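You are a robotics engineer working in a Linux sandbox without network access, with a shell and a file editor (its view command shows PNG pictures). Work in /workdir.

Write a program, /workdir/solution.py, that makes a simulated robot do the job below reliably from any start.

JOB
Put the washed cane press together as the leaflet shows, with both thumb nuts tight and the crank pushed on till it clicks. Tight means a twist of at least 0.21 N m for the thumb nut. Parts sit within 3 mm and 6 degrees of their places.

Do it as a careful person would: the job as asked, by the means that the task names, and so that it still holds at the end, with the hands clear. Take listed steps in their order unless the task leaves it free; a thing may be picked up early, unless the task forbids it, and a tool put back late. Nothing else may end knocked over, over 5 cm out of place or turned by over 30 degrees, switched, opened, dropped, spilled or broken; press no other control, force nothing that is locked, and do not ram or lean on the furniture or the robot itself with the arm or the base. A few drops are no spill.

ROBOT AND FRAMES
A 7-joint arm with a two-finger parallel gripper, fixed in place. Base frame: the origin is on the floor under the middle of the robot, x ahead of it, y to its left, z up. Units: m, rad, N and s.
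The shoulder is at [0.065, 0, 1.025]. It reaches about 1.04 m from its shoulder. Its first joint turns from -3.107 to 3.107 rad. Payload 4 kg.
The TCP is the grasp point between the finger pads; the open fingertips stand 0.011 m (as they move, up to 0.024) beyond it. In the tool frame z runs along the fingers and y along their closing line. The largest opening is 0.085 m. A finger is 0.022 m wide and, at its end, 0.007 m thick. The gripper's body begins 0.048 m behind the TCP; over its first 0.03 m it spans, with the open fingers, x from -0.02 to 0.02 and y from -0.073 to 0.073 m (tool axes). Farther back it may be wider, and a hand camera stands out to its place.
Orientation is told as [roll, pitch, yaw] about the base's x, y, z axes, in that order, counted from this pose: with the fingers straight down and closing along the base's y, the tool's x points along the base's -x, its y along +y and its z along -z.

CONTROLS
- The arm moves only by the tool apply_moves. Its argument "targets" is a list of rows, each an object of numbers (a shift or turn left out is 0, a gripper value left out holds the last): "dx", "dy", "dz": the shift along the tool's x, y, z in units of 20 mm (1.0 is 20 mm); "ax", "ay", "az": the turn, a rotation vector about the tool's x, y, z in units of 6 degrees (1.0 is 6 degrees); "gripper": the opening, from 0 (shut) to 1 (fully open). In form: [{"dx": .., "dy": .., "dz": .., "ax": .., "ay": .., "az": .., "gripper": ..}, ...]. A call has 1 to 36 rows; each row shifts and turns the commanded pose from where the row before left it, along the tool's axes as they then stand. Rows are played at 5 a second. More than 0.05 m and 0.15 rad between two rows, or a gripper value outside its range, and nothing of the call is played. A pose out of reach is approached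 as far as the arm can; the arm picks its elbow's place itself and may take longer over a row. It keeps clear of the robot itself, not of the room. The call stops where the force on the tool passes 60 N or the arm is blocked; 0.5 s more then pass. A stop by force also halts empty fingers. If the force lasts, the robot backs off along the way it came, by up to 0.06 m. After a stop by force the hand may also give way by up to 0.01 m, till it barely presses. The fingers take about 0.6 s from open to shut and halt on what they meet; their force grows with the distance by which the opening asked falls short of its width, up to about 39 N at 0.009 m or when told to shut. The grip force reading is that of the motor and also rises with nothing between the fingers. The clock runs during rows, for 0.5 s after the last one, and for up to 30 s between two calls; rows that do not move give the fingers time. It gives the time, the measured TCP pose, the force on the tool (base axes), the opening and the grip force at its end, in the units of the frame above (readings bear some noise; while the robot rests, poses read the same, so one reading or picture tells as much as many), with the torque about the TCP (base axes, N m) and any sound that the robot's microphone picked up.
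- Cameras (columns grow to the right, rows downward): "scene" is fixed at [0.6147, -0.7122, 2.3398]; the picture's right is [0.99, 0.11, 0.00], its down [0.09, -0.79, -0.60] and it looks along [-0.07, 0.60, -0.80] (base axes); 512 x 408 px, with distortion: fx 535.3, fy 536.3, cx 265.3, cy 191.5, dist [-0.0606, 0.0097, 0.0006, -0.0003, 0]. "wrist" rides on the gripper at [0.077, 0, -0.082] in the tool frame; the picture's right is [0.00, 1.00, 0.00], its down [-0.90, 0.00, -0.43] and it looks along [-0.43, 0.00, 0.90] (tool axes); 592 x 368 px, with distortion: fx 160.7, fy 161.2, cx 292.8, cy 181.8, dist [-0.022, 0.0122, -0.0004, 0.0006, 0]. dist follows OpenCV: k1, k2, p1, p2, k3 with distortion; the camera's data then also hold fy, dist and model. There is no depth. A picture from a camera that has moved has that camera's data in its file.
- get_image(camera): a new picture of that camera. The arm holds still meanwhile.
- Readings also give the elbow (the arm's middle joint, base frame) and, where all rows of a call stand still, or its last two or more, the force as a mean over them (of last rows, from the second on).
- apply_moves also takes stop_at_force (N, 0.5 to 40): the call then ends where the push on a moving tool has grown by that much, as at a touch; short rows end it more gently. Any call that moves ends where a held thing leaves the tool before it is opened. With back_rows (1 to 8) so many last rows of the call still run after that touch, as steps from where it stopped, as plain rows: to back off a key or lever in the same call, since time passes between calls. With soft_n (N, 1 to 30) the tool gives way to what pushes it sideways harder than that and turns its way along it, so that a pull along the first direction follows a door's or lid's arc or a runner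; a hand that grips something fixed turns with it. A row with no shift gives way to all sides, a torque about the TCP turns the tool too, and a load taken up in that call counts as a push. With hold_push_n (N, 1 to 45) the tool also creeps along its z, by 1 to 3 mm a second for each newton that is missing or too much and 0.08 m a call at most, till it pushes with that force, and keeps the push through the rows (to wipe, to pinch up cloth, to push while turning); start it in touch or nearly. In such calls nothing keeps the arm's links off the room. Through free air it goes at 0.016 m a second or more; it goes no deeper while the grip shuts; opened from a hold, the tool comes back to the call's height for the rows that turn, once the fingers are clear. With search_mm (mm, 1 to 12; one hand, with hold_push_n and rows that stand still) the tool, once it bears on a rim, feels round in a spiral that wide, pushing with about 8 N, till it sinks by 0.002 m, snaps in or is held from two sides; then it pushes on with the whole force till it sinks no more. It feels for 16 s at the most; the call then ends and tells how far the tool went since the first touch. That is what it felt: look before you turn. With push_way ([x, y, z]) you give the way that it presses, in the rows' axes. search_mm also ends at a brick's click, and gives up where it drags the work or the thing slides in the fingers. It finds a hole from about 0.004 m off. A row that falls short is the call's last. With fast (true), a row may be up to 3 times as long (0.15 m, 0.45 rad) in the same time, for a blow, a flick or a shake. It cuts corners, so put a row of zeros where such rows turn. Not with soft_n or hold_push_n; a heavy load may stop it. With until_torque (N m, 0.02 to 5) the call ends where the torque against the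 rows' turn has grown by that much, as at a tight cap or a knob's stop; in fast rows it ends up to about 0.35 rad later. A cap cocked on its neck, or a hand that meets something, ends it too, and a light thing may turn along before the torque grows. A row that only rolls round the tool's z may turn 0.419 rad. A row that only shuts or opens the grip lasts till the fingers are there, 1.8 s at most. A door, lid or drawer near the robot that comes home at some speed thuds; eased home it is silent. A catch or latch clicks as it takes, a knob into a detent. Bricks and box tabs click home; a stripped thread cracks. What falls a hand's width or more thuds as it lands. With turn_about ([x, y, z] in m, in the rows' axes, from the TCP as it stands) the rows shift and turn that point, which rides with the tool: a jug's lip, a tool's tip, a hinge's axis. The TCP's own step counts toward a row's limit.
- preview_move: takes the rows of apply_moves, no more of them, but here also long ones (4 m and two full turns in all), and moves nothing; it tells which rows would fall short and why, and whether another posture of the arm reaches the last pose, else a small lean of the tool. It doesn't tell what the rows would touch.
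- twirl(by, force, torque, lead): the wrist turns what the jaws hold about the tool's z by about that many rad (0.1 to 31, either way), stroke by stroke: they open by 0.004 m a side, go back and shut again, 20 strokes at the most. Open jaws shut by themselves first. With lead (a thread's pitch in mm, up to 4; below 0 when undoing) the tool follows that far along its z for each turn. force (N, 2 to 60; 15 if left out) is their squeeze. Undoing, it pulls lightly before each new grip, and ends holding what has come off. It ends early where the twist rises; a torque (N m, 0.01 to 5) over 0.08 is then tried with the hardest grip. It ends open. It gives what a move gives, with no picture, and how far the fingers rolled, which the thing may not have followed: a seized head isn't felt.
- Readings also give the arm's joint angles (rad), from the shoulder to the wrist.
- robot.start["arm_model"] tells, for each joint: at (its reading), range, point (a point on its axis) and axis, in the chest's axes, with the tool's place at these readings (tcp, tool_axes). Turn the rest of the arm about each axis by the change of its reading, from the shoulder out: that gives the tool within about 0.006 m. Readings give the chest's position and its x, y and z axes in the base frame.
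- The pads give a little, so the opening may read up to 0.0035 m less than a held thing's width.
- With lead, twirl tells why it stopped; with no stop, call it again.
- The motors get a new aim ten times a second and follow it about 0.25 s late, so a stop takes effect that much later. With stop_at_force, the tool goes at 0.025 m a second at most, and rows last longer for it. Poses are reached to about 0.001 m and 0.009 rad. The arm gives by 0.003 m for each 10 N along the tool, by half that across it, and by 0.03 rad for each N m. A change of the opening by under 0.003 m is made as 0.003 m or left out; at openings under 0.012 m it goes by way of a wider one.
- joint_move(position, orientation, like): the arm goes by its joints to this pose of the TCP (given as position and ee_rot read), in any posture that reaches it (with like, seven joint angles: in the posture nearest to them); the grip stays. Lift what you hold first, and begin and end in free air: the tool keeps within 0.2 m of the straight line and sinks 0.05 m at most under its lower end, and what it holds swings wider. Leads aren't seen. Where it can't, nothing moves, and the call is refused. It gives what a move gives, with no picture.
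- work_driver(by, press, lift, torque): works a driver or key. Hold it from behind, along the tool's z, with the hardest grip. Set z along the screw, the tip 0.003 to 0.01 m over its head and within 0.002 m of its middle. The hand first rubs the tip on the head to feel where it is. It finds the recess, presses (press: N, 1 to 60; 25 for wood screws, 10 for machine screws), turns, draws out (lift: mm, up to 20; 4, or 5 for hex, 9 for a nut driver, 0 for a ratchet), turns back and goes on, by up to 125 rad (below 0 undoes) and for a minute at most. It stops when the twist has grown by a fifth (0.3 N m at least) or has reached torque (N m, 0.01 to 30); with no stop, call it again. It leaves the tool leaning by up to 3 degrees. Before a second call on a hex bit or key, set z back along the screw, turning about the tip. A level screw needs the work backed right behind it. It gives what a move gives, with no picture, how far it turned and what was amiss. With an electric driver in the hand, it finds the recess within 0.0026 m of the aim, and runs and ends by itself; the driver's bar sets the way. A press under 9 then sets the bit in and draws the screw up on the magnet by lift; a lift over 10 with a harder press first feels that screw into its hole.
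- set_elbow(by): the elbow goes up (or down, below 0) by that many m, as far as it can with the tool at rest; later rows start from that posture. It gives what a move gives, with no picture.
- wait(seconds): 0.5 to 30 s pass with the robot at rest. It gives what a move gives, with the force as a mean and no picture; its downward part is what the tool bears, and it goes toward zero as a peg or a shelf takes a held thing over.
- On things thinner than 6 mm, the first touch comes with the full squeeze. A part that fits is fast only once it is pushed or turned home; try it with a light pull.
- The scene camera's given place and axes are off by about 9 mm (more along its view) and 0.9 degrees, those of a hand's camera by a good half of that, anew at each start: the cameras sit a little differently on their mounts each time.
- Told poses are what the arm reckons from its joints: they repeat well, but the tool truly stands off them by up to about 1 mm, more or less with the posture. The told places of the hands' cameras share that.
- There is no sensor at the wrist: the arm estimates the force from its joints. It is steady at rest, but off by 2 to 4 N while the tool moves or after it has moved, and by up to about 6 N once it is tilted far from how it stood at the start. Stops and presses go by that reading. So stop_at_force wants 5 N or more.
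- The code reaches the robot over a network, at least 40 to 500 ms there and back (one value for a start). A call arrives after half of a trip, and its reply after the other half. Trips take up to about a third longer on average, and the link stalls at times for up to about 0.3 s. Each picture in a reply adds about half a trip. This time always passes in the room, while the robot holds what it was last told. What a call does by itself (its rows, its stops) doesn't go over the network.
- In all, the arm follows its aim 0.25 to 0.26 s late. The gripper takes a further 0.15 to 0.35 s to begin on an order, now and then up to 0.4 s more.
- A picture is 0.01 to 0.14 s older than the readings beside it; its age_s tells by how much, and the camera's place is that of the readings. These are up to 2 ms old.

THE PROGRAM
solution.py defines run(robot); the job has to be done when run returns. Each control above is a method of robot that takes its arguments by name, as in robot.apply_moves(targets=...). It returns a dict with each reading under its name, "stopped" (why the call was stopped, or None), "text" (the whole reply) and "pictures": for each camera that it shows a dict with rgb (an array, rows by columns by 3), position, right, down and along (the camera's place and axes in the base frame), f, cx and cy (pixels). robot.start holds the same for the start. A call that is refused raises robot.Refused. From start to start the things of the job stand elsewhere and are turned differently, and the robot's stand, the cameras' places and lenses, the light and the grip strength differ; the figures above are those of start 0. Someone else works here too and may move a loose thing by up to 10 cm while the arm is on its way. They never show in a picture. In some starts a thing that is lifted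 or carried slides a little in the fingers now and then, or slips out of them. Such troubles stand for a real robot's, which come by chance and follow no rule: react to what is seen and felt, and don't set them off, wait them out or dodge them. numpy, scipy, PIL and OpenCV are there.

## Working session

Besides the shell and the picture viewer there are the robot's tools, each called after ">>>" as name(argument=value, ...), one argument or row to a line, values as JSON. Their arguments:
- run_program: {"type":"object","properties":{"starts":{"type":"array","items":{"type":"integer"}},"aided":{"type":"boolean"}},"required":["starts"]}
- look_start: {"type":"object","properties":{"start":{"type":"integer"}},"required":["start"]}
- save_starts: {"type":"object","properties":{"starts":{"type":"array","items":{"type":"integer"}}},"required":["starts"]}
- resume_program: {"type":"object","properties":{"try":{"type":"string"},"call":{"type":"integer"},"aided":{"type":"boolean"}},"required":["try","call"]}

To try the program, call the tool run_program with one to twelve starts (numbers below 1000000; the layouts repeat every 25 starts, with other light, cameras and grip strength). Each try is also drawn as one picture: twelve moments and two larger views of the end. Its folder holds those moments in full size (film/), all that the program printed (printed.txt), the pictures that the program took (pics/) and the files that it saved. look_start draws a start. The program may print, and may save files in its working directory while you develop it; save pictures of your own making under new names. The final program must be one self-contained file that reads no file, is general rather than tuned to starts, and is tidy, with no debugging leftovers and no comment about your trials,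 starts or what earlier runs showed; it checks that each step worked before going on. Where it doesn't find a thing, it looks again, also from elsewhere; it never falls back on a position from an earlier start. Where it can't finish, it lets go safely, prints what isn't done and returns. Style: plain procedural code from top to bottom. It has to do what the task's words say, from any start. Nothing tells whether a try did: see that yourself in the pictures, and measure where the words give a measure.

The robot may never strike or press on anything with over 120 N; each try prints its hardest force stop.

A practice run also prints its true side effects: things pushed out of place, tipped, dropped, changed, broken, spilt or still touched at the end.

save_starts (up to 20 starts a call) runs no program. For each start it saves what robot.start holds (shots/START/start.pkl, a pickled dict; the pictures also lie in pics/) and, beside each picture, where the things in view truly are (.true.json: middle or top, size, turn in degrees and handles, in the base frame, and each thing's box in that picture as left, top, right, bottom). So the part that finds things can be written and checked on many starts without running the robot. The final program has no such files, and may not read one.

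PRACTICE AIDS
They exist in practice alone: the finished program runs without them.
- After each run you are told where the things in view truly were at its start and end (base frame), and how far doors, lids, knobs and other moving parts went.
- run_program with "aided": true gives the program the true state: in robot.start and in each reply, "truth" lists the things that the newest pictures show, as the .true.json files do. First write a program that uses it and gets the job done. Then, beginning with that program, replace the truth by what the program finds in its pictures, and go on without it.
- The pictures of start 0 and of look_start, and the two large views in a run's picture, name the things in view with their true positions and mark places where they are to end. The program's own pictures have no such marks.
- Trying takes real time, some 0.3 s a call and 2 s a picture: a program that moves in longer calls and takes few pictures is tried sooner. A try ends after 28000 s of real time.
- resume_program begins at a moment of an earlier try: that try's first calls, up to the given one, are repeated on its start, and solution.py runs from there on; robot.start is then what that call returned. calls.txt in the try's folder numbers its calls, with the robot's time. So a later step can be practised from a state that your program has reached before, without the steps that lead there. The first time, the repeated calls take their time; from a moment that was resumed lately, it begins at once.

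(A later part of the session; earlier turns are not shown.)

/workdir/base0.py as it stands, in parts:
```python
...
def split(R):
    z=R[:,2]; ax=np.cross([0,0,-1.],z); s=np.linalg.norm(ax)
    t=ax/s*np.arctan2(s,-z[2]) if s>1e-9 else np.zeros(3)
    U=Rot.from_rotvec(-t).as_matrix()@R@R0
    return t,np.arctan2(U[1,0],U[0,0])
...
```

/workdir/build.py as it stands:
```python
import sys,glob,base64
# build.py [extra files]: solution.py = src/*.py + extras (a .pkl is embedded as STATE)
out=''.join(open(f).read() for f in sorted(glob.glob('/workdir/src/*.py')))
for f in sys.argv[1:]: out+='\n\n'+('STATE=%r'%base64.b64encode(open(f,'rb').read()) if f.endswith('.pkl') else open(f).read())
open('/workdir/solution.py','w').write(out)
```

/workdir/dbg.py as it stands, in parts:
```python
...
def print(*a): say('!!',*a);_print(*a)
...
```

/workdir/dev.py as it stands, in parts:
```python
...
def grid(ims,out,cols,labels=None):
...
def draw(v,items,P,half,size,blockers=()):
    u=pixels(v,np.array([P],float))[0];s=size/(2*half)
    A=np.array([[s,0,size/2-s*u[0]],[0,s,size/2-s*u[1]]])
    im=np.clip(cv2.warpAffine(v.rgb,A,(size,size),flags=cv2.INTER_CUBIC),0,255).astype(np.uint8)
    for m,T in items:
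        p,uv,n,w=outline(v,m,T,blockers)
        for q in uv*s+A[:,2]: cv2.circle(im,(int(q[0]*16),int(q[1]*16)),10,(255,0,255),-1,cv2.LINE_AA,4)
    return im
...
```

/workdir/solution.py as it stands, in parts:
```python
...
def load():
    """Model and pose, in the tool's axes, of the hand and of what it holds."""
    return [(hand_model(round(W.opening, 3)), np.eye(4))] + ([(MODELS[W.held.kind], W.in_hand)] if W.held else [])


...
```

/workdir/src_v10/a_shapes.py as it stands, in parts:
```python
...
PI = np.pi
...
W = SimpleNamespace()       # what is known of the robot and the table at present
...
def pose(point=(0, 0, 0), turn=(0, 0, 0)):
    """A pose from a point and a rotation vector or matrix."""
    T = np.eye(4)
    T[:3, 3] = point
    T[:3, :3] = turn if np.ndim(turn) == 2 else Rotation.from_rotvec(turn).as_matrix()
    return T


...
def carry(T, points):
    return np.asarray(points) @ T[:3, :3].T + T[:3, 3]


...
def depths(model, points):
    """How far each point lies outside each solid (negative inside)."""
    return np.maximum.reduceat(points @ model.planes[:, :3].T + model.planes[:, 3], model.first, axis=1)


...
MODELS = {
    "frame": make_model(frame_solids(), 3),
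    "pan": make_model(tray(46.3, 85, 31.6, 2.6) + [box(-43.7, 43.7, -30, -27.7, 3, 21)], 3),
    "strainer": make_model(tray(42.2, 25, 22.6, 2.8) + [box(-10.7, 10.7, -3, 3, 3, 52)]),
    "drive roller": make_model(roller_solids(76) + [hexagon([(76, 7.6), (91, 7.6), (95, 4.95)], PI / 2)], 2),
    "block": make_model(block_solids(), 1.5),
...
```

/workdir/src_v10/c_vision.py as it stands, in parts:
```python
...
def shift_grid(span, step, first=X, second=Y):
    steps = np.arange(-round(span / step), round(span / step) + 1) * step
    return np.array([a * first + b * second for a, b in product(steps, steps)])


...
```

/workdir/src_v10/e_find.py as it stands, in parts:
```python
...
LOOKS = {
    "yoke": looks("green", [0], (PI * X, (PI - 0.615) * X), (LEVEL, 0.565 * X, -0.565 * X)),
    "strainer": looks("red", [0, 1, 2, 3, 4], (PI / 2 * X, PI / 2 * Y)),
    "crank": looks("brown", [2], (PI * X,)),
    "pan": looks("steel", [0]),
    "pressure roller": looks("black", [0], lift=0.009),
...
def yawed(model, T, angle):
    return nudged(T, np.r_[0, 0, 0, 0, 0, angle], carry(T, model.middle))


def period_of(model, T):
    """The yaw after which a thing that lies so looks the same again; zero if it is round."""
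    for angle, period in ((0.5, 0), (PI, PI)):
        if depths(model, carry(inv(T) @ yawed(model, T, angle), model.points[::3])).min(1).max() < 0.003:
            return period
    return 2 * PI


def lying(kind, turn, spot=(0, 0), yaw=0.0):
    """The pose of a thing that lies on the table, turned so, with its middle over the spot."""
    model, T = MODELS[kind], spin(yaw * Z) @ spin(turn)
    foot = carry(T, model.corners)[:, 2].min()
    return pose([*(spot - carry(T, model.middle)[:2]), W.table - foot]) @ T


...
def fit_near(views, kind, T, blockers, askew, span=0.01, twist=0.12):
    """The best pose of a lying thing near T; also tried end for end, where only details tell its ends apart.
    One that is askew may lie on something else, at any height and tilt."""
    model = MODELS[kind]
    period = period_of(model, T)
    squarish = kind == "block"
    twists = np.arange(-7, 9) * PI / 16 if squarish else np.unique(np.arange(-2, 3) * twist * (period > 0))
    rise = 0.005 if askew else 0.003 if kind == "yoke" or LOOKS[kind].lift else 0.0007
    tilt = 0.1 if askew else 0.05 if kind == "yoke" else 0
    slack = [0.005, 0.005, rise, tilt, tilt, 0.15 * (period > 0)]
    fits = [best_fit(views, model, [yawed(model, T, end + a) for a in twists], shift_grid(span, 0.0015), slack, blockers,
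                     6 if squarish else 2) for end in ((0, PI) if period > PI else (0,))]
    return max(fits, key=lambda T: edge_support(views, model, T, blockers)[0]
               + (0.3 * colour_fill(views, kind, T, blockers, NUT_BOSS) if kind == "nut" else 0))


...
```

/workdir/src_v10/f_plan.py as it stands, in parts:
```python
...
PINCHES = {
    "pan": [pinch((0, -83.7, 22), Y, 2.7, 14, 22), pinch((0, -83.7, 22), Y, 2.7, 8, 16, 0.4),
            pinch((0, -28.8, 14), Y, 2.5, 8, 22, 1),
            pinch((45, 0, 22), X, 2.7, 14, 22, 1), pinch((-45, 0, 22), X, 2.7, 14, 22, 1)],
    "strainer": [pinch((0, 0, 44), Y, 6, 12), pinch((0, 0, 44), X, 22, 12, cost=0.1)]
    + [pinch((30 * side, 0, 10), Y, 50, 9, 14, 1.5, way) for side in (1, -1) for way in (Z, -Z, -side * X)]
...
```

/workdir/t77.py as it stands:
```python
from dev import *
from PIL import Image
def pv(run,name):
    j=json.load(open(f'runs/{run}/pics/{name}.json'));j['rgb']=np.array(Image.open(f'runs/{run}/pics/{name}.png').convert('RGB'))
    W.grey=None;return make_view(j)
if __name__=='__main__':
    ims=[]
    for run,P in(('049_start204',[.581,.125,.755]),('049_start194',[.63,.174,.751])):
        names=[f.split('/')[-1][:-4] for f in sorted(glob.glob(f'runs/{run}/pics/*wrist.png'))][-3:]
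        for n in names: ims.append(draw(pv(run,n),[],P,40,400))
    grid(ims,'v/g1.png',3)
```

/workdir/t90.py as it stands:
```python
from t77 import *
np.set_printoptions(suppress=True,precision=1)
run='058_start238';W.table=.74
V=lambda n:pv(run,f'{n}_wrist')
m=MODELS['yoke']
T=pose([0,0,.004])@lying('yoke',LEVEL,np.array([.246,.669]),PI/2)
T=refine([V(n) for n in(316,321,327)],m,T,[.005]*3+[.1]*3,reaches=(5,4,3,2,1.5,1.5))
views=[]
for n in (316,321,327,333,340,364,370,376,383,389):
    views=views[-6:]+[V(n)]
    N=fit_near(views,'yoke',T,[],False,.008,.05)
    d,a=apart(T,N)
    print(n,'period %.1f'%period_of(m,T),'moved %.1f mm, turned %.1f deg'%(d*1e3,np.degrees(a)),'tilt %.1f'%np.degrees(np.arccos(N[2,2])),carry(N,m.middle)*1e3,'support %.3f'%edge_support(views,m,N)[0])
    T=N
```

```bash
cd /workdir && python - <<'E'
p='src/e_find.py';s=open(p).read()
old='''def period_of(model, T):
    """The yaw after which a thing that lies so looks the same again; zero if it is round."""
    for angle, period in ((0.5, 0), (PI, PI)):
        if depths(model, carry(inv(T) @ yawed(model, T, angle), model.points[::3])).min(1).max() < 0.003:
            return period
    return 2 * PI
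'''
new='''def coincide(model, A, B):
    """Whether a thing fills the same room at both poses."""
    return depths(model, carry(inv(A) @ B, model.points[::3])).min(1).max() < 0.003


def period_of(model, T):
    """The yaw after which a thing that lies so looks the same again; zero if it is round."""
    for angle, period in ((0.5, 0), (PI, PI)):
        if coincide(model, T, yawed(model, T, angle)):
            return period
    return 2 * PI
'''
assert old in s;s=s.replace(old,new)
old='''                     6 if squarish else 2) for end in ((0, PI) if period > PI else (0,))]
    return max(fits,'''
new='''                     6 if squarish else 2) for end in ((0, PI) if period > PI else (0,))]
    if coincide(model, fits[0], fits[-1]):
        return fits[0]
    return max(fits,'''
assert old in s;s=s.replace(old,new)
open(p,'w').write(s)
E
python t90.py
cat > t91.py <<'E'
from dev import *
W.table=.74
# parts whose ends differ must never count as the same when swapped, whatever small shift the fit adds
for kind in PINCHES:
    m=MODELS[kind]
    for turn in LOOKS[kind].rests:
        T=lying(kind,turn);F=yawed(m,T,PI)
        print(kind,np.round(turn,2),'period %.1f'%period_of(m,T),'swapped coincide at some shift:',any(coincide(m,T,pose(d)@F) for d in shift_grid(.03,.001)))
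E
python t91.py; cat t83.py
```

```text
316 period 6.3 moved 0.3 mm, turned 0.4 deg tilt 2.7 [243.4 666.9 763.7] support 0.806
321 period 6.3 moved 0.4 mm, turned 0.5 deg tilt 2.9 [243.9 666.8 763.6] support 0.728
327 period 6.3 moved 0.2 mm, turned 0.0 deg tilt 2.9 [243.7 666.8 763.7] support 0.739
333 period 6.3 moved 0.1 mm, turned 0.4 deg tilt 2.8 [243.7 666.8 763.7] support 0.739
340 period 6.3 moved 0.0 mm, turned 0.0 deg tilt 2.8 [243.7 666.8 763.7] support 0.746
364 period 6.3 moved 0.1 mm, turned 0.0 deg tilt 2.8 [243.6 666.8 763.6] support 0.746
370 period 6.3 moved 0.0 mm, turned 0.0 deg tilt 2.8 [243.6 666.8 763.6] support 0.748
376 period 6.3 moved 0.1 mm, turned 0.0 deg tilt 2.8 [243.7 666.8 763.6] support 0.748
383 period 6.3 moved 0.1 mm, turned 0.2 deg tilt 2.7 [243.6 666.8 763.6] support 0.775
389 period 6.3 moved 0.1 mm, turned 0.1 deg tilt 2.7 [243.6 666.8 763.5] support 0.778
pan [0. 0. 0.] period 6.3 swapped coincide at some shift: False
strainer [0. 0. 0.] period 3.1 swapped coincide at some shift: True
strainer [1.57 0.   0.  ] period 6.3 swapped coincide at some shift: False
strainer [0.   1.57 0.  ] period 6.3 swapped coincide at some shift: False
drive roller [0. 0. 0.] period 6.3 swapped coincide at some shift: False
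block [0. 0. 0.] period 3.1 swapped coincide at some shift: True
block [1.57 0.   0.  ] period 3.1 swapped coincide at some shift: True
block [0.   1.57 0.  ] period 3.1 swapped coincide at some shift: True
pressure roller [0. 0. 0.] period 3.1 swapped coincide at some shift: True
yoke [0. 0. 0.] period 3.1 swapped coincide at some shift: True
yoke [0.56 0.   0.  ] period 6.3 swapped coincide at some shift: False
yoke [-0.56 -0.   -0.  ] period 6.3 swapped coincide at some shift: False
yoke [3.14 0.   0.  ] period 3.1 swapped coincide at some shift: True
yoke [2.53 0.   0.  ] period 6.3 swapped coincide at some shift: False
nut [0. 0. 0.] period 0.0 swapped coincide at some shift: True
nut [3.14 0.   0.  ] period 0.0 swapped coincide at some shift: True
nut [1.57 0.   0.  ] period 6.3 swapped coincide at some shift: False
crank [0. 0. 0.] period 6.3 swapped coincide at some shift: False
crank [3.14 0.   0.  ] period 6.3 swapped coincide at some shift: False
"""regression of the first search against the logged one"""
from t63 import *
import re
from multiprocessing import Pool
def one(run):
    txt=open(f'runs/{run}/log.txt').read();ks=eval(re.search(r'search (\[.*?\]) False',txt)[1])
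    L=pickle.load(open(f'runs/{run}/log.pkl','rb'))
    f=sorted(glob.glob(f'runs/{run}/state_*.pkl'),key=lambda f:int(f.split('_')[-1][:-4]))[0]
    vars(W).update(pickle.load(open(f,'rb')));W.held=None
    old=[(t.kind,t.pose) for t in W.things];views=[make_view(L[j]['pic'],L[j]['tool'],L[j]['opening']) for j in ks]
    t0=time.time();search(views,loose_things(),False);out=[]
    for t,(k,T) in zip(W.things,old):
        if (T is None)!=(t.pose is None): out.append((k,'none',T is None));continue
        if T is None: continue
        m=MODELS[k].middle;d=norm(carry(T,m)-carry(t.pose,m));a=apart(T,t.pose)[1]
        if d>.001 or (a>.03 and k!='nut'): out.append((k,round(d*1e3,1),round(np.degrees(a))))
    return run,round(time.time()-t0),out
if __name__=='__main__':
    runs=[r.split('/')[1] for a in sys.argv[1:] for r in sorted(glob.glob(f'runs/{a}*/log.pkl'))]
    for r in Pool(2).imap(one,runs): print(*r,flush=True)
```

```bash
cd /workdir && python build.py && python t45.py && diff final_v10.py solution.py; cp solution.py final_v11.py && rm -rf src_v11 && cp -r src src_v11
```

```text
unused globals ['run']
attrs never read []
long lines []
1881 lines
642a643,647
> def coincide(model, A, B):
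>     """Whether a thing fills the same room at both poses."""
>     return depths(model, carry(inv(A) @ B, model.points[::3])).min(1).max() < 0.003
> 
> 
646c651
<         if depths(model, carry(inv(T) @ yawed(model, T, angle), model.points[::3])).min(1).max() < 0.003:
---
>         if coincide(model, T, yawed(model, T, angle)):
753a759,760
>     if coincide(model, fits[0], fits[-1]):
>         return fits[0]
```

>>> run_program(
  starts=[238,241,242,243,244,245,246,247,248,249,251,263],
)

```text
start 238: the program ran to its end; ended at 1616 s after 662 calls; force stops 0; side effects: none; picture: runs/059_start238/film.png
truly, at the start (base frame, m): juice pan middle [0.261, 0.343, 0.756], turned 118.0 degrees; pulp strainer middle [0.325, 0.514, 0.766], turned -71.0 degrees; drive roller middle [0.653, 0.174, 0.773], turned 97.0 degrees; bearing block middle [0.21, 0.483, 0.758], turned 176.0 degrees; bearing block middle [0.344, 0.208, 0.758], turned 31.0 degrees; pressure roller middle [0.717, 0.244, 0.773], turned 48.0 degrees; top yoke middle [0.246, 0.669, 0.77], turned 90.0 degrees; thumb nut middle [0.538, 0.58, 0.749], turned 117.0 degrees; thumb nut middle [0.127, 0.441, 0.749], turned -13.0 degrees; press crank middle [0.754, 0.032, 0.753], turned 37.0 degrees
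truly, at the end (base frame, m): juice pan middle [0.474, 0.331, 0.768], turned -45.0 degrees; pulp strainer middle [0.435, 0.291, 0.782], turned 135.0 degrees; drive roller middle [0.504, 0.344, 0.855], turned -135.0 degrees; bearing block middle [0.456, 0.393, 0.881], turned 135.0 degrees; bearing block middle [0.534, 0.315, 0.881], turned -45.0 degrees; pressure roller middle [0.495, 0.354, 0.908], turned 45.0 degrees; top yoke middle [0.496, 0.353, 0.945], turned -45.0 degrees; thumb nut middle [0.554, 0.334, 0.955], turned 92.0 degrees; thumb nut middle [0.436, 0.373, 0.955], turned -96.0 degrees; press crank middle [0.584, 0.265, 0.814], turned 46.0 degrees; roller cradle middle [0.679, 0.213, 0.749], turned -51.0 degrees; leaflet middle [0.864, 0.343, 0.873], turned -46.0 degrees
Setback: the nut left the fingers
Setback: the crank has slid too far in the fingers
Setback: the crank isn't seen clearly
The press is put together.

start 241: the program ran to its end; ended at 1233 s after 517 calls; force stops 0; side effects: none; picture: runs/059_start241/film.png
truly, at the start (base frame, m): juice pan middle [0.297, 0.326, 0.756], turned -123.0 degrees; pulp strainer middle [0.551, 0.459, 0.766], turned 134.0 degrees; drive roller middle [0.542, 0.099, 0.773], turned 105.0 degrees; bearing block middle [0.153, 0.425, 0.758], turned 80.0 degrees; bearing block middle [0.378, 0.152, 0.758], turned -143.0 degrees; pressure roller middle [0.595, 0.178, 0.773], turned 57.0 degrees; top yoke middle [0.123, 0.595, 0.767], turned -154.0 degrees; thumb nut middle [0.361, 0.485, 0.749], turned -23.0 degrees; thumb nut middle [0.489, 0.645, 0.749], turned 102.0 degrees; press crank middle [0.696, -0.007, 0.753], turned 35.0 degrees
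truly, at the end (base frame, m): juice pan middle [0.509, 0.297, 0.768], turned -45.0 degrees; pulp strainer middle [0.471, 0.257, 0.782], turned 135.0 degrees; drive roller middle [0.539, 0.309, 0.855], turned -135.0 degrees; bearing block middle [0.491, 0.357, 0.881], turned 135.0 degrees; bearing block middle [0.569, 0.28, 0.881], turned -45.0 degrees; pressure roller middle [0.53, 0.318, 0.908], turned 45.0 degrees; top yoke middle [0.531, 0.317, 0.945], turned 135.0 degrees; thumb nut middle [0.472, 0.337, 0.955], turned -48.0 degrees; thumb nut middle [0.589, 0.299, 0.955], turned 44.0 degrees; press crank middle [0.62, 0.231, 0.814], turned 45.0 degrees; roller cradle middle [0.561, 0.141, 0.749], turned -42.0 degrees; leaflet middle [0.902, 0.198, 0.873], turned -62.0 degrees
The press is put together.

start 242: the program ran to its end; ended at 1078 s after 497 calls; force stops 0; side effects: none; picture: runs/059_start242/film.png
truly, at the start (base frame, m): juice pan middle [0.385, 0.16, 0.756], turned -83.0 degrees; pulp strainer middle [0.369, 0.036, 0.766], turned -141.0 degrees; drive roller middle [0.482, -0.298, 0.773], turned 40.0 degrees; bearing block middle [0.365, -0.316, 0.758], turned -60.0 degrees; bearing block middle [0.344, -0.099, 0.758], turned 107.0 degrees; pressure roller middle [0.575, -0.314, 0.773], turned -9.0 degrees; top yoke middle [0.623, 0.133, 0.766], turned -102.0 degrees; thumb nut middle [0.544, 0.003, 0.749], turned -171.0 degrees; thumb nut middle [0.5, 0.317, 0.749], turned -100.0 degrees; press crank middle [0.505, -0.504, 0.753], turned 23.0 degrees; roller cradle middle [0.53, -0.3, 0.749], turned -108.0 degrees
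truly, at the end (base frame, m): juice pan middle [0.521, -0.1, 0.768], turned -90.0 degrees; pulp strainer middle [0.466, -0.101, 0.782], turned 90.0 degrees; drive roller middle [0.55, -0.113, 0.855], turned -180.0 degrees; bearing block middle [0.55, -0.044, 0.881], turned -90.0 degrees; bearing block middle [0.55, -0.155, 0.881], turned 90.0 degrees; pressure roller middle [0.551, -0.099, 0.908], turned 180.0 degrees; top yoke middle [0.55, -0.1, 0.945], turned -90.0 degrees; thumb nut middle [0.522, -0.045, 0.955], turned 52.0 degrees; thumb nut middle [0.578, -0.155, 0.955], turned -167.0 degrees; press crank middle [0.552, -0.225, 0.814], turned 0.0 degrees; roller cradle middle [0.529, -0.299, 0.749], turned -108.0 degrees; leaflet middle [0.774, -0.314, 0.873], turned -93.0 degrees
The press is put together.

start 243: the program ran to its end; ended at 1169 s after 539 calls; force stops 0; side effects: none; picture: runs/059_start243/film.png
truly, at the start (base frame, m): juice pan middle [0.413, -0.06, 0.756], turned -91.0 degrees; pulp strainer middle [0.605, 0.013, 0.766], turned -37.0 degrees; drive roller middle [0.495, -0.38, 0.773], turned 55.0 degrees; bearing block middle [0.301, -0.276, 0.758], turned 149.0 degrees; bearing block middle [0.323, -0.153, 0.758], turned 33.0 degrees; pressure roller middle [0.589, -0.372, 0.773], turned 6.0 degrees; top yoke middle [0.381, 0.168, 0.767], turned -96.0 degrees; thumb nut middle [0.592, 0.247, 0.749], turned 139.0 degrees; thumb nut middle [0.647, -0.136, 0.749], turned 160.0 degrees; press crank middle [0.476, -0.563, 0.753], turned -36.0 degrees
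truly, at the end (base frame, m): juice pan middle [0.52, -0.201, 0.768], turned -90.0 degrees; pulp strainer middle [0.464, -0.202, 0.782], turned -90.0 degrees; drive roller middle [0.55, -0.213, 0.855], turned -180.0 degrees; bearing block middle [0.55, -0.255, 0.881], turned 90.0 degrees; pressure roller middle [0.55, -0.199, 0.908], turned 0.0 degrees; top yoke middle [0.55, -0.201, 0.945], turned 90.0 degrees; thumb nut middle [0.578, -0.255, 0.955], turned 69.0 degrees; thumb nut middle [0.522, -0.145, 0.955], turned 112.0 degrees; press crank middle [0.55, -0.325, 0.814], turned 10.0 degrees; roller cradle middle [0.542, -0.369, 0.749], turned -93.0 degrees; leaflet middle [0.778, -0.468, 0.873], turned -84.0 degrees
The press is put together.

start 244: the program ran to its end; ended at 1452 s after 627 calls; force stops 0; side effects: none; picture: runs/059_start244/film.png
truly, at the start (base frame, m): juice pan middle [0.37, 0.344, 0.756], turned 161.0 degrees; pulp strainer middle [0.547, 0.495, 0.766], turned 80.0 degrees; drive roller middle [0.705, 0.114, 0.773], turned 138.0 degrees; bearing block middle [0.559, 0.08, 0.758], turned -96.0 degrees; bearing block middle [0.451, 0.093, 0.758], turned 52.0 degrees; pressure roller middle [0.707, 0.209, 0.773], turned 89.0 degrees; top yoke middle [0.369, 0.692, 0.767], turned 106.0 degrees; thumb nut middle [0.266, 0.414, 0.749], turned -70.0 degrees; thumb nut middle [0.134, 0.461, 0.749], turned 106.0 degrees; press crank middle [0.752, -0.097, 0.753], turned 67.0 degrees
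truly, at the end (base frame, m): juice pan middle [0.545, 0.26, 0.768], turned -44.0 degrees; pulp strainer middle [0.506, 0.219, 0.782], turned -45.0 degrees; drive roller middle [0.574, 0.274, 0.855], turned -135.0 degrees; bearing block middle [0.604, 0.244, 0.881], turned -45.0 degrees; bearing block middle [0.526, 0.322, 0.881], turned 135.0 degrees; pressure roller middle [0.566, 0.284, 0.908], turned -135.0 degrees; top yoke middle [0.566, 0.282, 0.945], turned -45.0 degrees; thumb nut middle [0.507, 0.302, 0.955], turned -101.0 degrees; thumb nut middle [0.624, 0.264, 0.955], turned 25.0 degrees; press crank middle [0.655, 0.195, 0.814], turned 45.0 degrees; roller cradle middle [0.699, 0.163, 0.749], turned -10.0 degrees; leaflet middle [0.934, 0.344, 0.873], turned -45.0 degrees
Setback: the crank left the fingers
The press is put together.

start 245: the program ran to its end; ended at 1085 s after 505 calls; force stops 0; side effects: none; picture: runs/059_start245/film.png
truly, at the start (base frame, m): juice pan middle [0.388, 0.091, 0.756], turned -22.0 degrees; pulp strainer middle [0.682, 0.049, 0.766], turned -165.0 degrees; drive roller middle [0.578, -0.258, 0.773], turned 44.0 degrees; bearing block middle [0.442, -0.151, 0.758], turned 68.0 degrees; bearing block middle [0.369, -0.065, 0.758], turned 130.0 degrees; pressure roller middle [0.673, -0.267, 0.773], turned -5.0 degrees; top yoke middle [0.688, 0.368, 0.767], turned -47.0 degrees; thumb nut middle [0.383, 0.412, 0.749], turned 167.0 degrees; thumb nut middle [0.416, 0.266, 0.749], turned 167.0 degrees; press crank middle [0.412, -0.402, 0.753], turned 10.0 degrees
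truly, at the end (base frame, m): juice pan middle [0.519, -0.051, 0.768], turned -89.0 degrees; pulp strainer middle [0.462, -0.052, 0.782], turned 90.0 degrees; drive roller middle [0.55, -0.063, 0.855], turned -180.0 degrees; bearing block middle [0.55, -0.105, 0.881], turned 90.0 degrees; pressure roller middle [0.55, -0.049, 0.908], turned 0.0 degrees; top yoke middle [0.55, -0.05, 0.945], turned -90.0 degrees; thumb nut middle [0.522, 0.005, 0.955], turned 93.0 degrees; thumb nut middle [0.578, -0.105, 0.955], turned 125.0 degrees; press crank middle [0.55, -0.175, 0.814], turned 179.0 degrees; roller cradle middle [0.625, -0.255, 0.749], turned -104.0 degrees; leaflet middle [0.846, -0.341, 0.873], turned -88.0 degrees
The press is put together.

start 246: the program ran to its end; ended at 1314 s after 575 calls; force stops 0; side effects: none; picture: runs/059_start246/film.png
truly, at the start (base frame, m): juice pan middle [0.446, -0.029, 0.756], turned -112.0 degrees; pulp strainer middle [0.721, -0.052, 0.766], turned -73.0 degrees; drive roller middle [0.56, -0.467, 0.773], turned 33.0 degrees; bearing block middle [0.395, -0.256, 0.758], turned 178.0 degrees; bearing block middle [0.358, -0.338, 0.758], turned 1.0 degrees; pressure roller middle [0.651, -0.494, 0.773], turned -16.0 degrees; top yoke middle [0.513, 0.218, 0.767], turned -178.0 degrees; thumb nut middle [0.581, 0.01, 0.749], turned -45.0 degrees; thumb nut middle [0.403, 0.189, 0.749], turned -70.0 degrees; press crank middle [0.499, -0.63, 0.753], turned -11.0 degrees; yoke rest middle [0.56, 0.095, 0.752], turned -90.0 degrees
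truly, at the end (base frame, m): juice pan middle [0.52, -0.25, 0.768], turned -90.0 degrees; pulp strainer middle [0.464, -0.25, 0.782], turned -90.0 degrees; drive roller middle [0.55, -0.263, 0.855], turned -180.0 degrees; bearing block middle [0.55, -0.305, 0.881], turned 90.0 degrees; pressure roller middle [0.549, -0.249, 0.908], turned 180.0 degrees; top yoke middle [0.55, -0.251, 0.945], turned 90.0 degrees; thumb nut middle [0.522, -0.195, 0.955], turned -86.0 degrees; thumb nut middle [0.578, -0.305, 0.955], turned -143.0 degrees; press crank middle [0.55, -0.375, 0.814], turned 178.0 degrees; roller cradle middle [0.607, -0.473, 0.749], turned -115.0 degrees; leaflet middle [0.838, -0.553, 0.873], turned -94.0 degrees
Setback: the yoke left the fingers
The press is put together.

start 247: the program ran to its end; ended at 1241 s after 532 calls; force stops 0; side effects: none; picture: runs/059_start247/film.png
truly, at the start (base frame, m): juice pan middle [0.342, 0.297, 0.756], turned -42.0 degrees; pulp strainer middle [0.485, 0.114, 0.766], turned 39.0 degrees; drive roller middle [0.749, 0.055, 0.773], turned 116.0 degrees; bearing block middle [0.351, 0.427, 0.758], turned 91.0 degrees; bearing block middle [0.577, -0.039, 0.758], turned -50.0 degrees; pressure roller middle [0.788, 0.142, 0.773], turned 67.0 degrees; top yoke middle [0.505, 0.531, 0.77], turned 119.0 degrees; thumb nut middle [0.359, 0.1, 0.749], turned 71.0 degrees; thumb nut middle [0.242, 0.383, 0.749], turned 95.0 degrees; press crank middle [0.853, -0.084, 0.753], turned 67.0 degrees
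truly, at the end (base frame, m): juice pan middle [0.581, 0.225, 0.768], turned -45.0 degrees; pulp strainer middle [0.542, 0.185, 0.782], turned -45.0 degrees; drive roller middle [0.61, 0.238, 0.855], turned -135.0 degrees; bearing block middle [0.64, 0.209, 0.881], turned -45.0 degrees; pressure roller middle [0.601, 0.248, 0.908], turned 45.0 degrees; top yoke middle [0.602, 0.247, 0.945], turned -45.0 degrees; thumb nut middle [0.542, 0.266, 0.955], turned 35.0 degrees; thumb nut middle [0.66, 0.228, 0.955], turned 41.0 degrees; press crank middle [0.691, 0.16, 0.814], turned 45.0 degrees; roller cradle middle [0.762, 0.102, 0.749], turned -32.0 degrees; leaflet middle [1.001, 0.21, 0.873], turned -43.0 degrees
The press is put together.

start 248: the program ran to its end; ended at 1250 s after 502 calls; force stops 0; side effects: none; picture: runs/059_start248/film.png
truly, at the start (base frame, m): juice pan middle [0.327, 0.36, 0.756], turned 107.0 degrees; pulp strainer middle [0.515, 0.326, 0.766], turned 165.0 degrees; drive roller middle [0.479, -0.041, 0.773], turned 47.0 degrees; bearing block middle [0.394, 0.015, 0.758], turned -28.0 degrees; bearing block middle [0.662, 0.239, 0.758], turned 1.0 degrees; pressure roller middle [0.574, -0.045, 0.773], turned -2.0 degrees; top yoke middle [0.355, 0.609, 0.767], turned -25.0 degrees; thumb nut middle [0.269, 0.144, 0.749], turned -136.0 degrees; thumb nut middle [0.494, 0.405, 0.749], turned -160.0 degrees; press crank middle [0.312, -0.081, 0.753], turned -14.0 degrees; roller cradle middle [0.528, -0.036, 0.749], turned -101.0 degrees
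truly, at the end (base frame, m): juice pan middle [0.47, 0.2, 0.768], turned -90.0 degrees; pulp strainer middle [0.412, 0.201, 0.782], turned -90.0 degrees; drive roller middle [0.5, 0.187, 0.855], turned 180.0 degrees; bearing block middle [0.5, 0.256, 0.881], turned -90.0 degrees; bearing block middle [0.5, 0.145, 0.881], turned -90.0 degrees; pressure roller middle [0.5, 0.2, 0.908], turned -180.0 degrees; top yoke middle [0.501, 0.2, 0.945], turned 90.0 degrees; thumb nut middle [0.472, 0.255, 0.955], turned -166.0 degrees; thumb nut middle [0.528, 0.145, 0.955], turned 156.0 degrees; press crank middle [0.5, 0.075, 0.814], turned 1.0 degrees; roller cradle middle [0.526, -0.036, 0.749], turned -101.0 degrees; leaflet middle [0.742, -0.055, 0.873], turned -91.0 degrees
The press is put together.

start 249: the program ran to its end; ended at 1216 s after 501 calls; force stops 0; side effects: none; picture: runs/059_start249/film.png
truly, at the start (base frame, m): juice pan middle [0.478, 0.387, 0.756], turned -45.0 degrees; pulp strainer middle [0.23, 0.335, 0.766], turned -127.0 degrees; drive roller middle [0.705, 0.15, 0.773], turned 94.0 degrees; bearing block middle [0.322, 0.213, 0.758], turned 40.0 degrees; bearing block middle [0.464, 0.057, 0.758], turned -51.0 degrees; pressure roller middle [0.773, 0.217, 0.773], turned 45.0 degrees; top yoke middle [0.382, 0.651, 0.766], turned 15.0 degrees; thumb nut middle [0.33, 0.273, 0.749], turned -61.0 degrees; thumb nut middle [0.117, 0.405, 0.749], turned 117.0 degrees; press crank middle [0.653, -0.063, 0.753], turned 46.0 degrees
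truly, at the end (base frame, m): juice pan middle [0.545, 0.261, 0.768], turned -45.0 degrees; pulp strainer middle [0.507, 0.221, 0.782], turned 135.0 degrees; drive roller middle [0.575, 0.274, 0.855], turned -135.0 degrees; bearing block middle [0.604, 0.244, 0.881], turned -45.0 degrees; pressure roller middle [0.565, 0.283, 0.908], turned 45.0 degrees; top yoke middle [0.566, 0.283, 0.945], turned -45.0 degrees; thumb nut middle [0.507, 0.302, 0.955], turned -91.0 degrees; thumb nut middle [0.624, 0.264, 0.955], turned 26.0 degrees; press crank middle [0.654, 0.194, 0.814], turned -135.0 degrees; roller cradle middle [0.734, 0.188, 0.749], turned -54.0 degrees; leaflet middle [0.993, 0.262, 0.873], turned -47.0 degrees
The press is put together.

start 251: the program ran to its end; ended at 1522 s after 728 calls; force stops 0; side effects: none; picture: runs/059_start251/film.png
truly, at the start (base frame, m): juice pan middle [0.281, 0.4, 0.756], turned 114.0 degrees; pulp strainer middle [0.408, 0.521, 0.766], turned -178.0 degrees; drive roller middle [0.599, 0.192, 0.773], turned 88.0 degrees; bearing block middle [0.569, 0.039, 0.758], turned -158.0 degrees; bearing block middle [0.48, 0.146, 0.758], turned -130.0 degrees; pressure roller middle [0.673, 0.25, 0.773], turned 39.0 degrees; top yoke middle [0.274, 0.692, 0.771], turned -72.0 degrees; thumb nut middle [0.159, 0.587, 0.749], turned -44.0 degrees; thumb nut middle [0.236, 0.558, 0.749], turned -118.0 degrees; press crank middle [0.727, 0.036, 0.753], turned 74.0 degrees
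truly, at the end (base frame, m): juice pan middle [0.51, 0.368, 0.768], turned -45.0 degrees; pulp strainer middle [0.471, 0.328, 0.782], turned 135.0 degrees; drive roller middle [0.54, 0.38, 0.855], turned -135.0 degrees; bearing block middle [0.491, 0.428, 0.881], turned -45.0 degrees; bearing block middle [0.569, 0.35, 0.881], turned -45.0 degrees; pressure roller middle [0.529, 0.389, 0.908], turned 45.0 degrees; top yoke middle [0.531, 0.388, 0.945], turned 135.0 degrees; thumb nut middle [0.589, 0.37, 0.955], turned -51.0 degrees; thumb nut middle [0.472, 0.408, 0.955], turned -146.0 degrees; press crank middle [0.619, 0.3, 0.814], turned -136.0 degrees; roller cradle middle [0.632, 0.226, 0.749], turned -60.0 degrees; leaflet middle [0.854, 0.389, 0.873], turned -58.0 degrees
Setback: the block left the fingers
Setback: the block left the fingers
Setback: the block left the fingers
Setback: the nut left the fingers
The press is put together.

start 263: the program ran to its end; ended at 1178 s after 532 calls; force stops 0; side effects: none; picture: runs/059_start263/film.png
truly, at the start (base frame, m): juice pan middle [0.261, 0.343, 0.756], turned 118.0 degrees; pulp strainer middle [0.325, 0.514, 0.766], turned -71.0 degrees; drive roller middle [0.653, 0.174, 0.773], turned 97.0 degrees; bearing block middle [0.21, 0.483, 0.758], turned 176.0 degrees; bearing block middle [0.344, 0.208, 0.758], turned 31.0 degrees; pressure roller middle [0.717, 0.244, 0.773], turned 48.0 degrees; top yoke middle [0.246, 0.669, 0.77], turned 90.0 degrees; thumb nut middle [0.538, 0.58, 0.749], turned 117.0 degrees; thumb nut middle [0.127, 0.441, 0.749], turned -13.0 degrees; press crank middle [0.754, 0.032, 0.753], turned 37.0 degrees
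truly, at the end (base frame, m): juice pan middle [0.475, 0.331, 0.768], turned -45.0 degrees; pulp strainer middle [0.437, 0.292, 0.782], turned 135.0 degrees; drive roller middle [0.504, 0.344, 0.855], turned -135.0 degrees; bearing block middle [0.534, 0.315, 0.881], turned -45.0 degrees; pressure roller middle [0.495, 0.353, 0.908], turned 45.0 degrees; top yoke middle [0.496, 0.353, 0.945], turned -45.0 degrees; thumb nut middle [0.554, 0.334, 0.955], turned 92.0 degrees; thumb nut middle [0.436, 0.373, 0.955], turned -83.0 degrees; press crank middle [0.584, 0.265, 0.814], turned 45.0 degrees; roller cradle middle [0.68, 0.214, 0.749], turned -51.0 degrees; leaflet middle [0.864, 0.343, 0.873], turned -46.0 degrees
The press is put together.
```

```bash
cd /workdir && cmp solution.py final_v11.py && echo same && python - <<'E'
import json
j=json.load(open('shots/0/pics/000_scene.true.json'))
print([k for k in j]);print(j['things'][0]);print([t['name'] for t in j['things']])
E
for r in runs/050_* runs/053_*; do echo $r $(awk '/^== pan/,/^== drive/' $r/log.txt | grep -E "^  (put|seated)" | sed 's/  */ /g;s/, /,/g' | tail -4 | cut -c1-110 | tr '\n' '|'); done | head -12
cat > t92.py <<'E'
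from t77 import *
ims=[]
for run,P in (('059_start243',[.55,-.30,.83]),('056_start218',[.55,-.30,.83])):
    n=sorted(glob.glob(f'runs/{run}/pics/*wrist.png'))[-1].split('/')[-1][:-4]
    ims.append(draw(pv(run,n),[],P,110,440))
grid(ims,'v/g1.png',2,['243','218'])
E
python t92.py
```

```text
same
['time_s', 'things']
{'name': 'juice pan', 'centre': [0.111, 0.568, 0.756], 'size': [0.093, 0.17, 0.032], 'yaw': 135.0, 'tilt': 0, 'foot_top_z': [0.74, 0.772], 'box': [146, 155, 198, 195]}
['juice pan', 'pulp strainer', 'drive roller', 'bearing block', 'bearing block', 'pressure roller', 'top yoke', 'thumb nut', 'thumb nut', 'press crank']
runs/050_start194 put [0.5,0.5,-2.5][0.2,-0.5,-0.2]| seated[17] True 0.66 [0.6,0.2,-0.5][-0.2,-0.1,0.2] -| put [0.2,0.3,0.5][0.3,0.3,-0.0]| seated[24] True 0.80 [0.4,0.5,-0.2][0.4,0.3,0.0] -|
runs/050_start204 put [0.7,-0.0,-0.7][-0.1,0.1,-0.1]| seated[17] True 0.58 [0.7,0.2,-0.5][-0.0,-1.1,-0.4] -| put [0.0,-0.2,0.6][-0.0,-0.7,0.0]| seated[24] True 0.73 [-0.2,-0.5,-0.3][-0.3,-0.2,-0.0] -|
runs/050_start205 put [-0.2,0.4,-0.7][0.1,-0.3,-0.2]| seated[17] True 0.69 [-0.7,0.9,-0.5][-0.1,-0.2,-0.3] -| put [0.8,-0.6,0.7][-0.3,-0.0,-0.1]| seated[24] True 0.70 [0.0,0.3,0.2][-0.1,-0.2,0.1] -|
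runs/050_start206 put [0.5,-0.6,0.3][0.2,-0.4,-0.0]| seated[17] True 0.65 [-0.1,-0.7,-0.7][-0.3,-0.2,0.4] -| put [0.7,-0.0,0.3][0.2,-0.3,0.4]| seated[24] True 0.84 [0.4,0.3,0.1][0.3,0.3,0.2] -|
runs/050_start207 put [-0.6,-0.5,-0.1][0.0,0.7,0.0]| seated[22] True 0.62 [0.2,-0.3,0.1][0.1,0.3,0.1] -| put [-0.7,-0.8,-0.2][-0.1,-0.2,-0.2]| seated[29] True 0.56 [-0.5,-0.2,-0.3][-0.2,-0.1,0.2] -|
runs/050_start208 put [-1.4,0.1,-1.2][-0.5,0.3,0.2]| seated[17] True 0.65 [-0.5,-0.0,-0.8][-0.2,-0.1,-0.0] -| put [-0.4,0.5,0.5][0.3,0.1,0.0]| seated[24] True 0.70 [-0.4,0.0,-0.3][-0.0,0.0,0.1] -|
runs/053_start1 put [0.2,0.9,-0.0][0.2,-0.2,-0.0]| seated[27] True 0.67 [0.2,0.5,-0.6][-0.4,-0.1,-0.1] err[0.3,0.3,-0.7] tilt 0| put [-0.3,0.2,0.8][0.0,-0.0,0.1]| seated[44] True 0.81 [-0.4,0.4,0.2][0.3,0.4,0.2] err[-0.7,-0.5,-0.0] tilt 0|
runs/053_start11 put [-0.1,-0.2,-1.1][-0.2,1.0,-0.1]| seated[43] True 0.67 [0.6,0.3,-0.2][0.3,-0.0,0.1] err[-0.1,0.4,-0.4] tilt 0| put [0.3,0.4,0.3][0.0,-0.4,0.1]| seated[56] True 0.74 [0.1,0.4,-0.1][-0.1,-0.3,0.1] err[-0.9,0.1,-0.3] tilt 0|
runs/053_start19 put [-2.4,0.1,-3.5][1.1,0.1,-2.6]| seated[23] True 0.67 [-1.5,-0.3,-1.4][0.3,0.2,-1.8] err[-1.5,-0.1,-1.9] tilt 0| put [-0.0,0.9,0.6][0.4,0.4,-0.0]| seated[36] True 0.71 [-0.1,0.6,-0.3][0.5,-0.0,0.1] err[-0.7,0.0,-0.7] tilt 0|
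runs/053_start22 put [-0.0,0.0,-0.5][-0.1,0.4,-0.0]| put [-0.0,-0.0,0.6][-0.2,0.0,0.0]| put [0.4,0.6,0.6][0.1,0.3,0.1]| seated[53] True 0.76 [0.8,0.9,-0.2][0.3,0.3,-0.0] err[-1.2,-0.3,0.1] tilt 0|
runs/053_start23 seated[32] True 0.59 [-1.2,0.8,-0.4][-0.2,0.1,-0.2] err[-0.4,0.3,-0.2] tilt 0| put [0.7,-0.2,0.6][-0.0,-0.2,-0.2]| put [-0.8,-0.5,-0.3][-0.2,0.6,-0.1]| seated[52] True 0.66 [-0.2,-0.5,-0.6][-0.3,0.1,-0.2] err[1.0,-0.4,-0.3] tilt 0|
runs/053_start7 put [-0.5,-0.1,0.4][0.2,-0.1,0.0]| seated[27] True 0.61 [-0.7,-0.3,0.1][0.1,-0.0,0.0] err[-0.9,-0.6,-0.7] tilt 0| put [-0.4,-0.3,0.7][0.1,-0.0,0.3]| seated[40] True 0.66 [-0.2,-0.5,-0.6][-0.2,-0.3,0.0] err[-2.8,-0.6,-1.4] tilt 0|
```

View /workdir/v/g1.png

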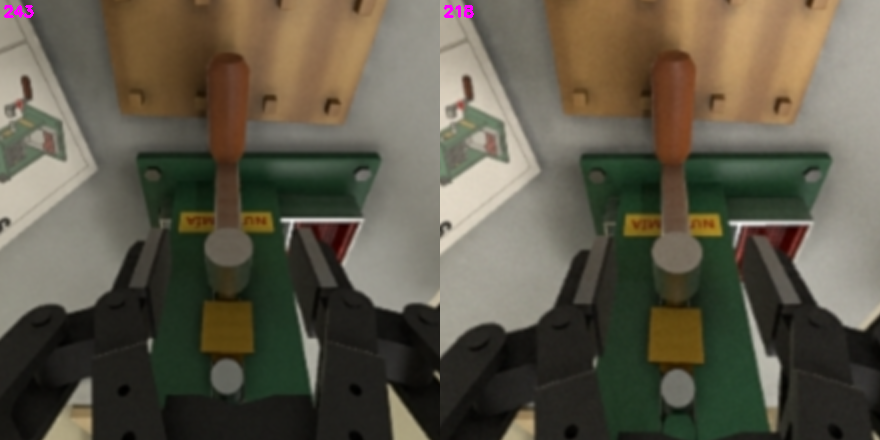

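```bash
cd /workdir && cat > ex21.py <<'E'
STEPS=STEPS[:2]
E
python build.py dbg.py ex21.py && tail -3 solution.py
```

```text
STEPS=STEPS[:2]
```

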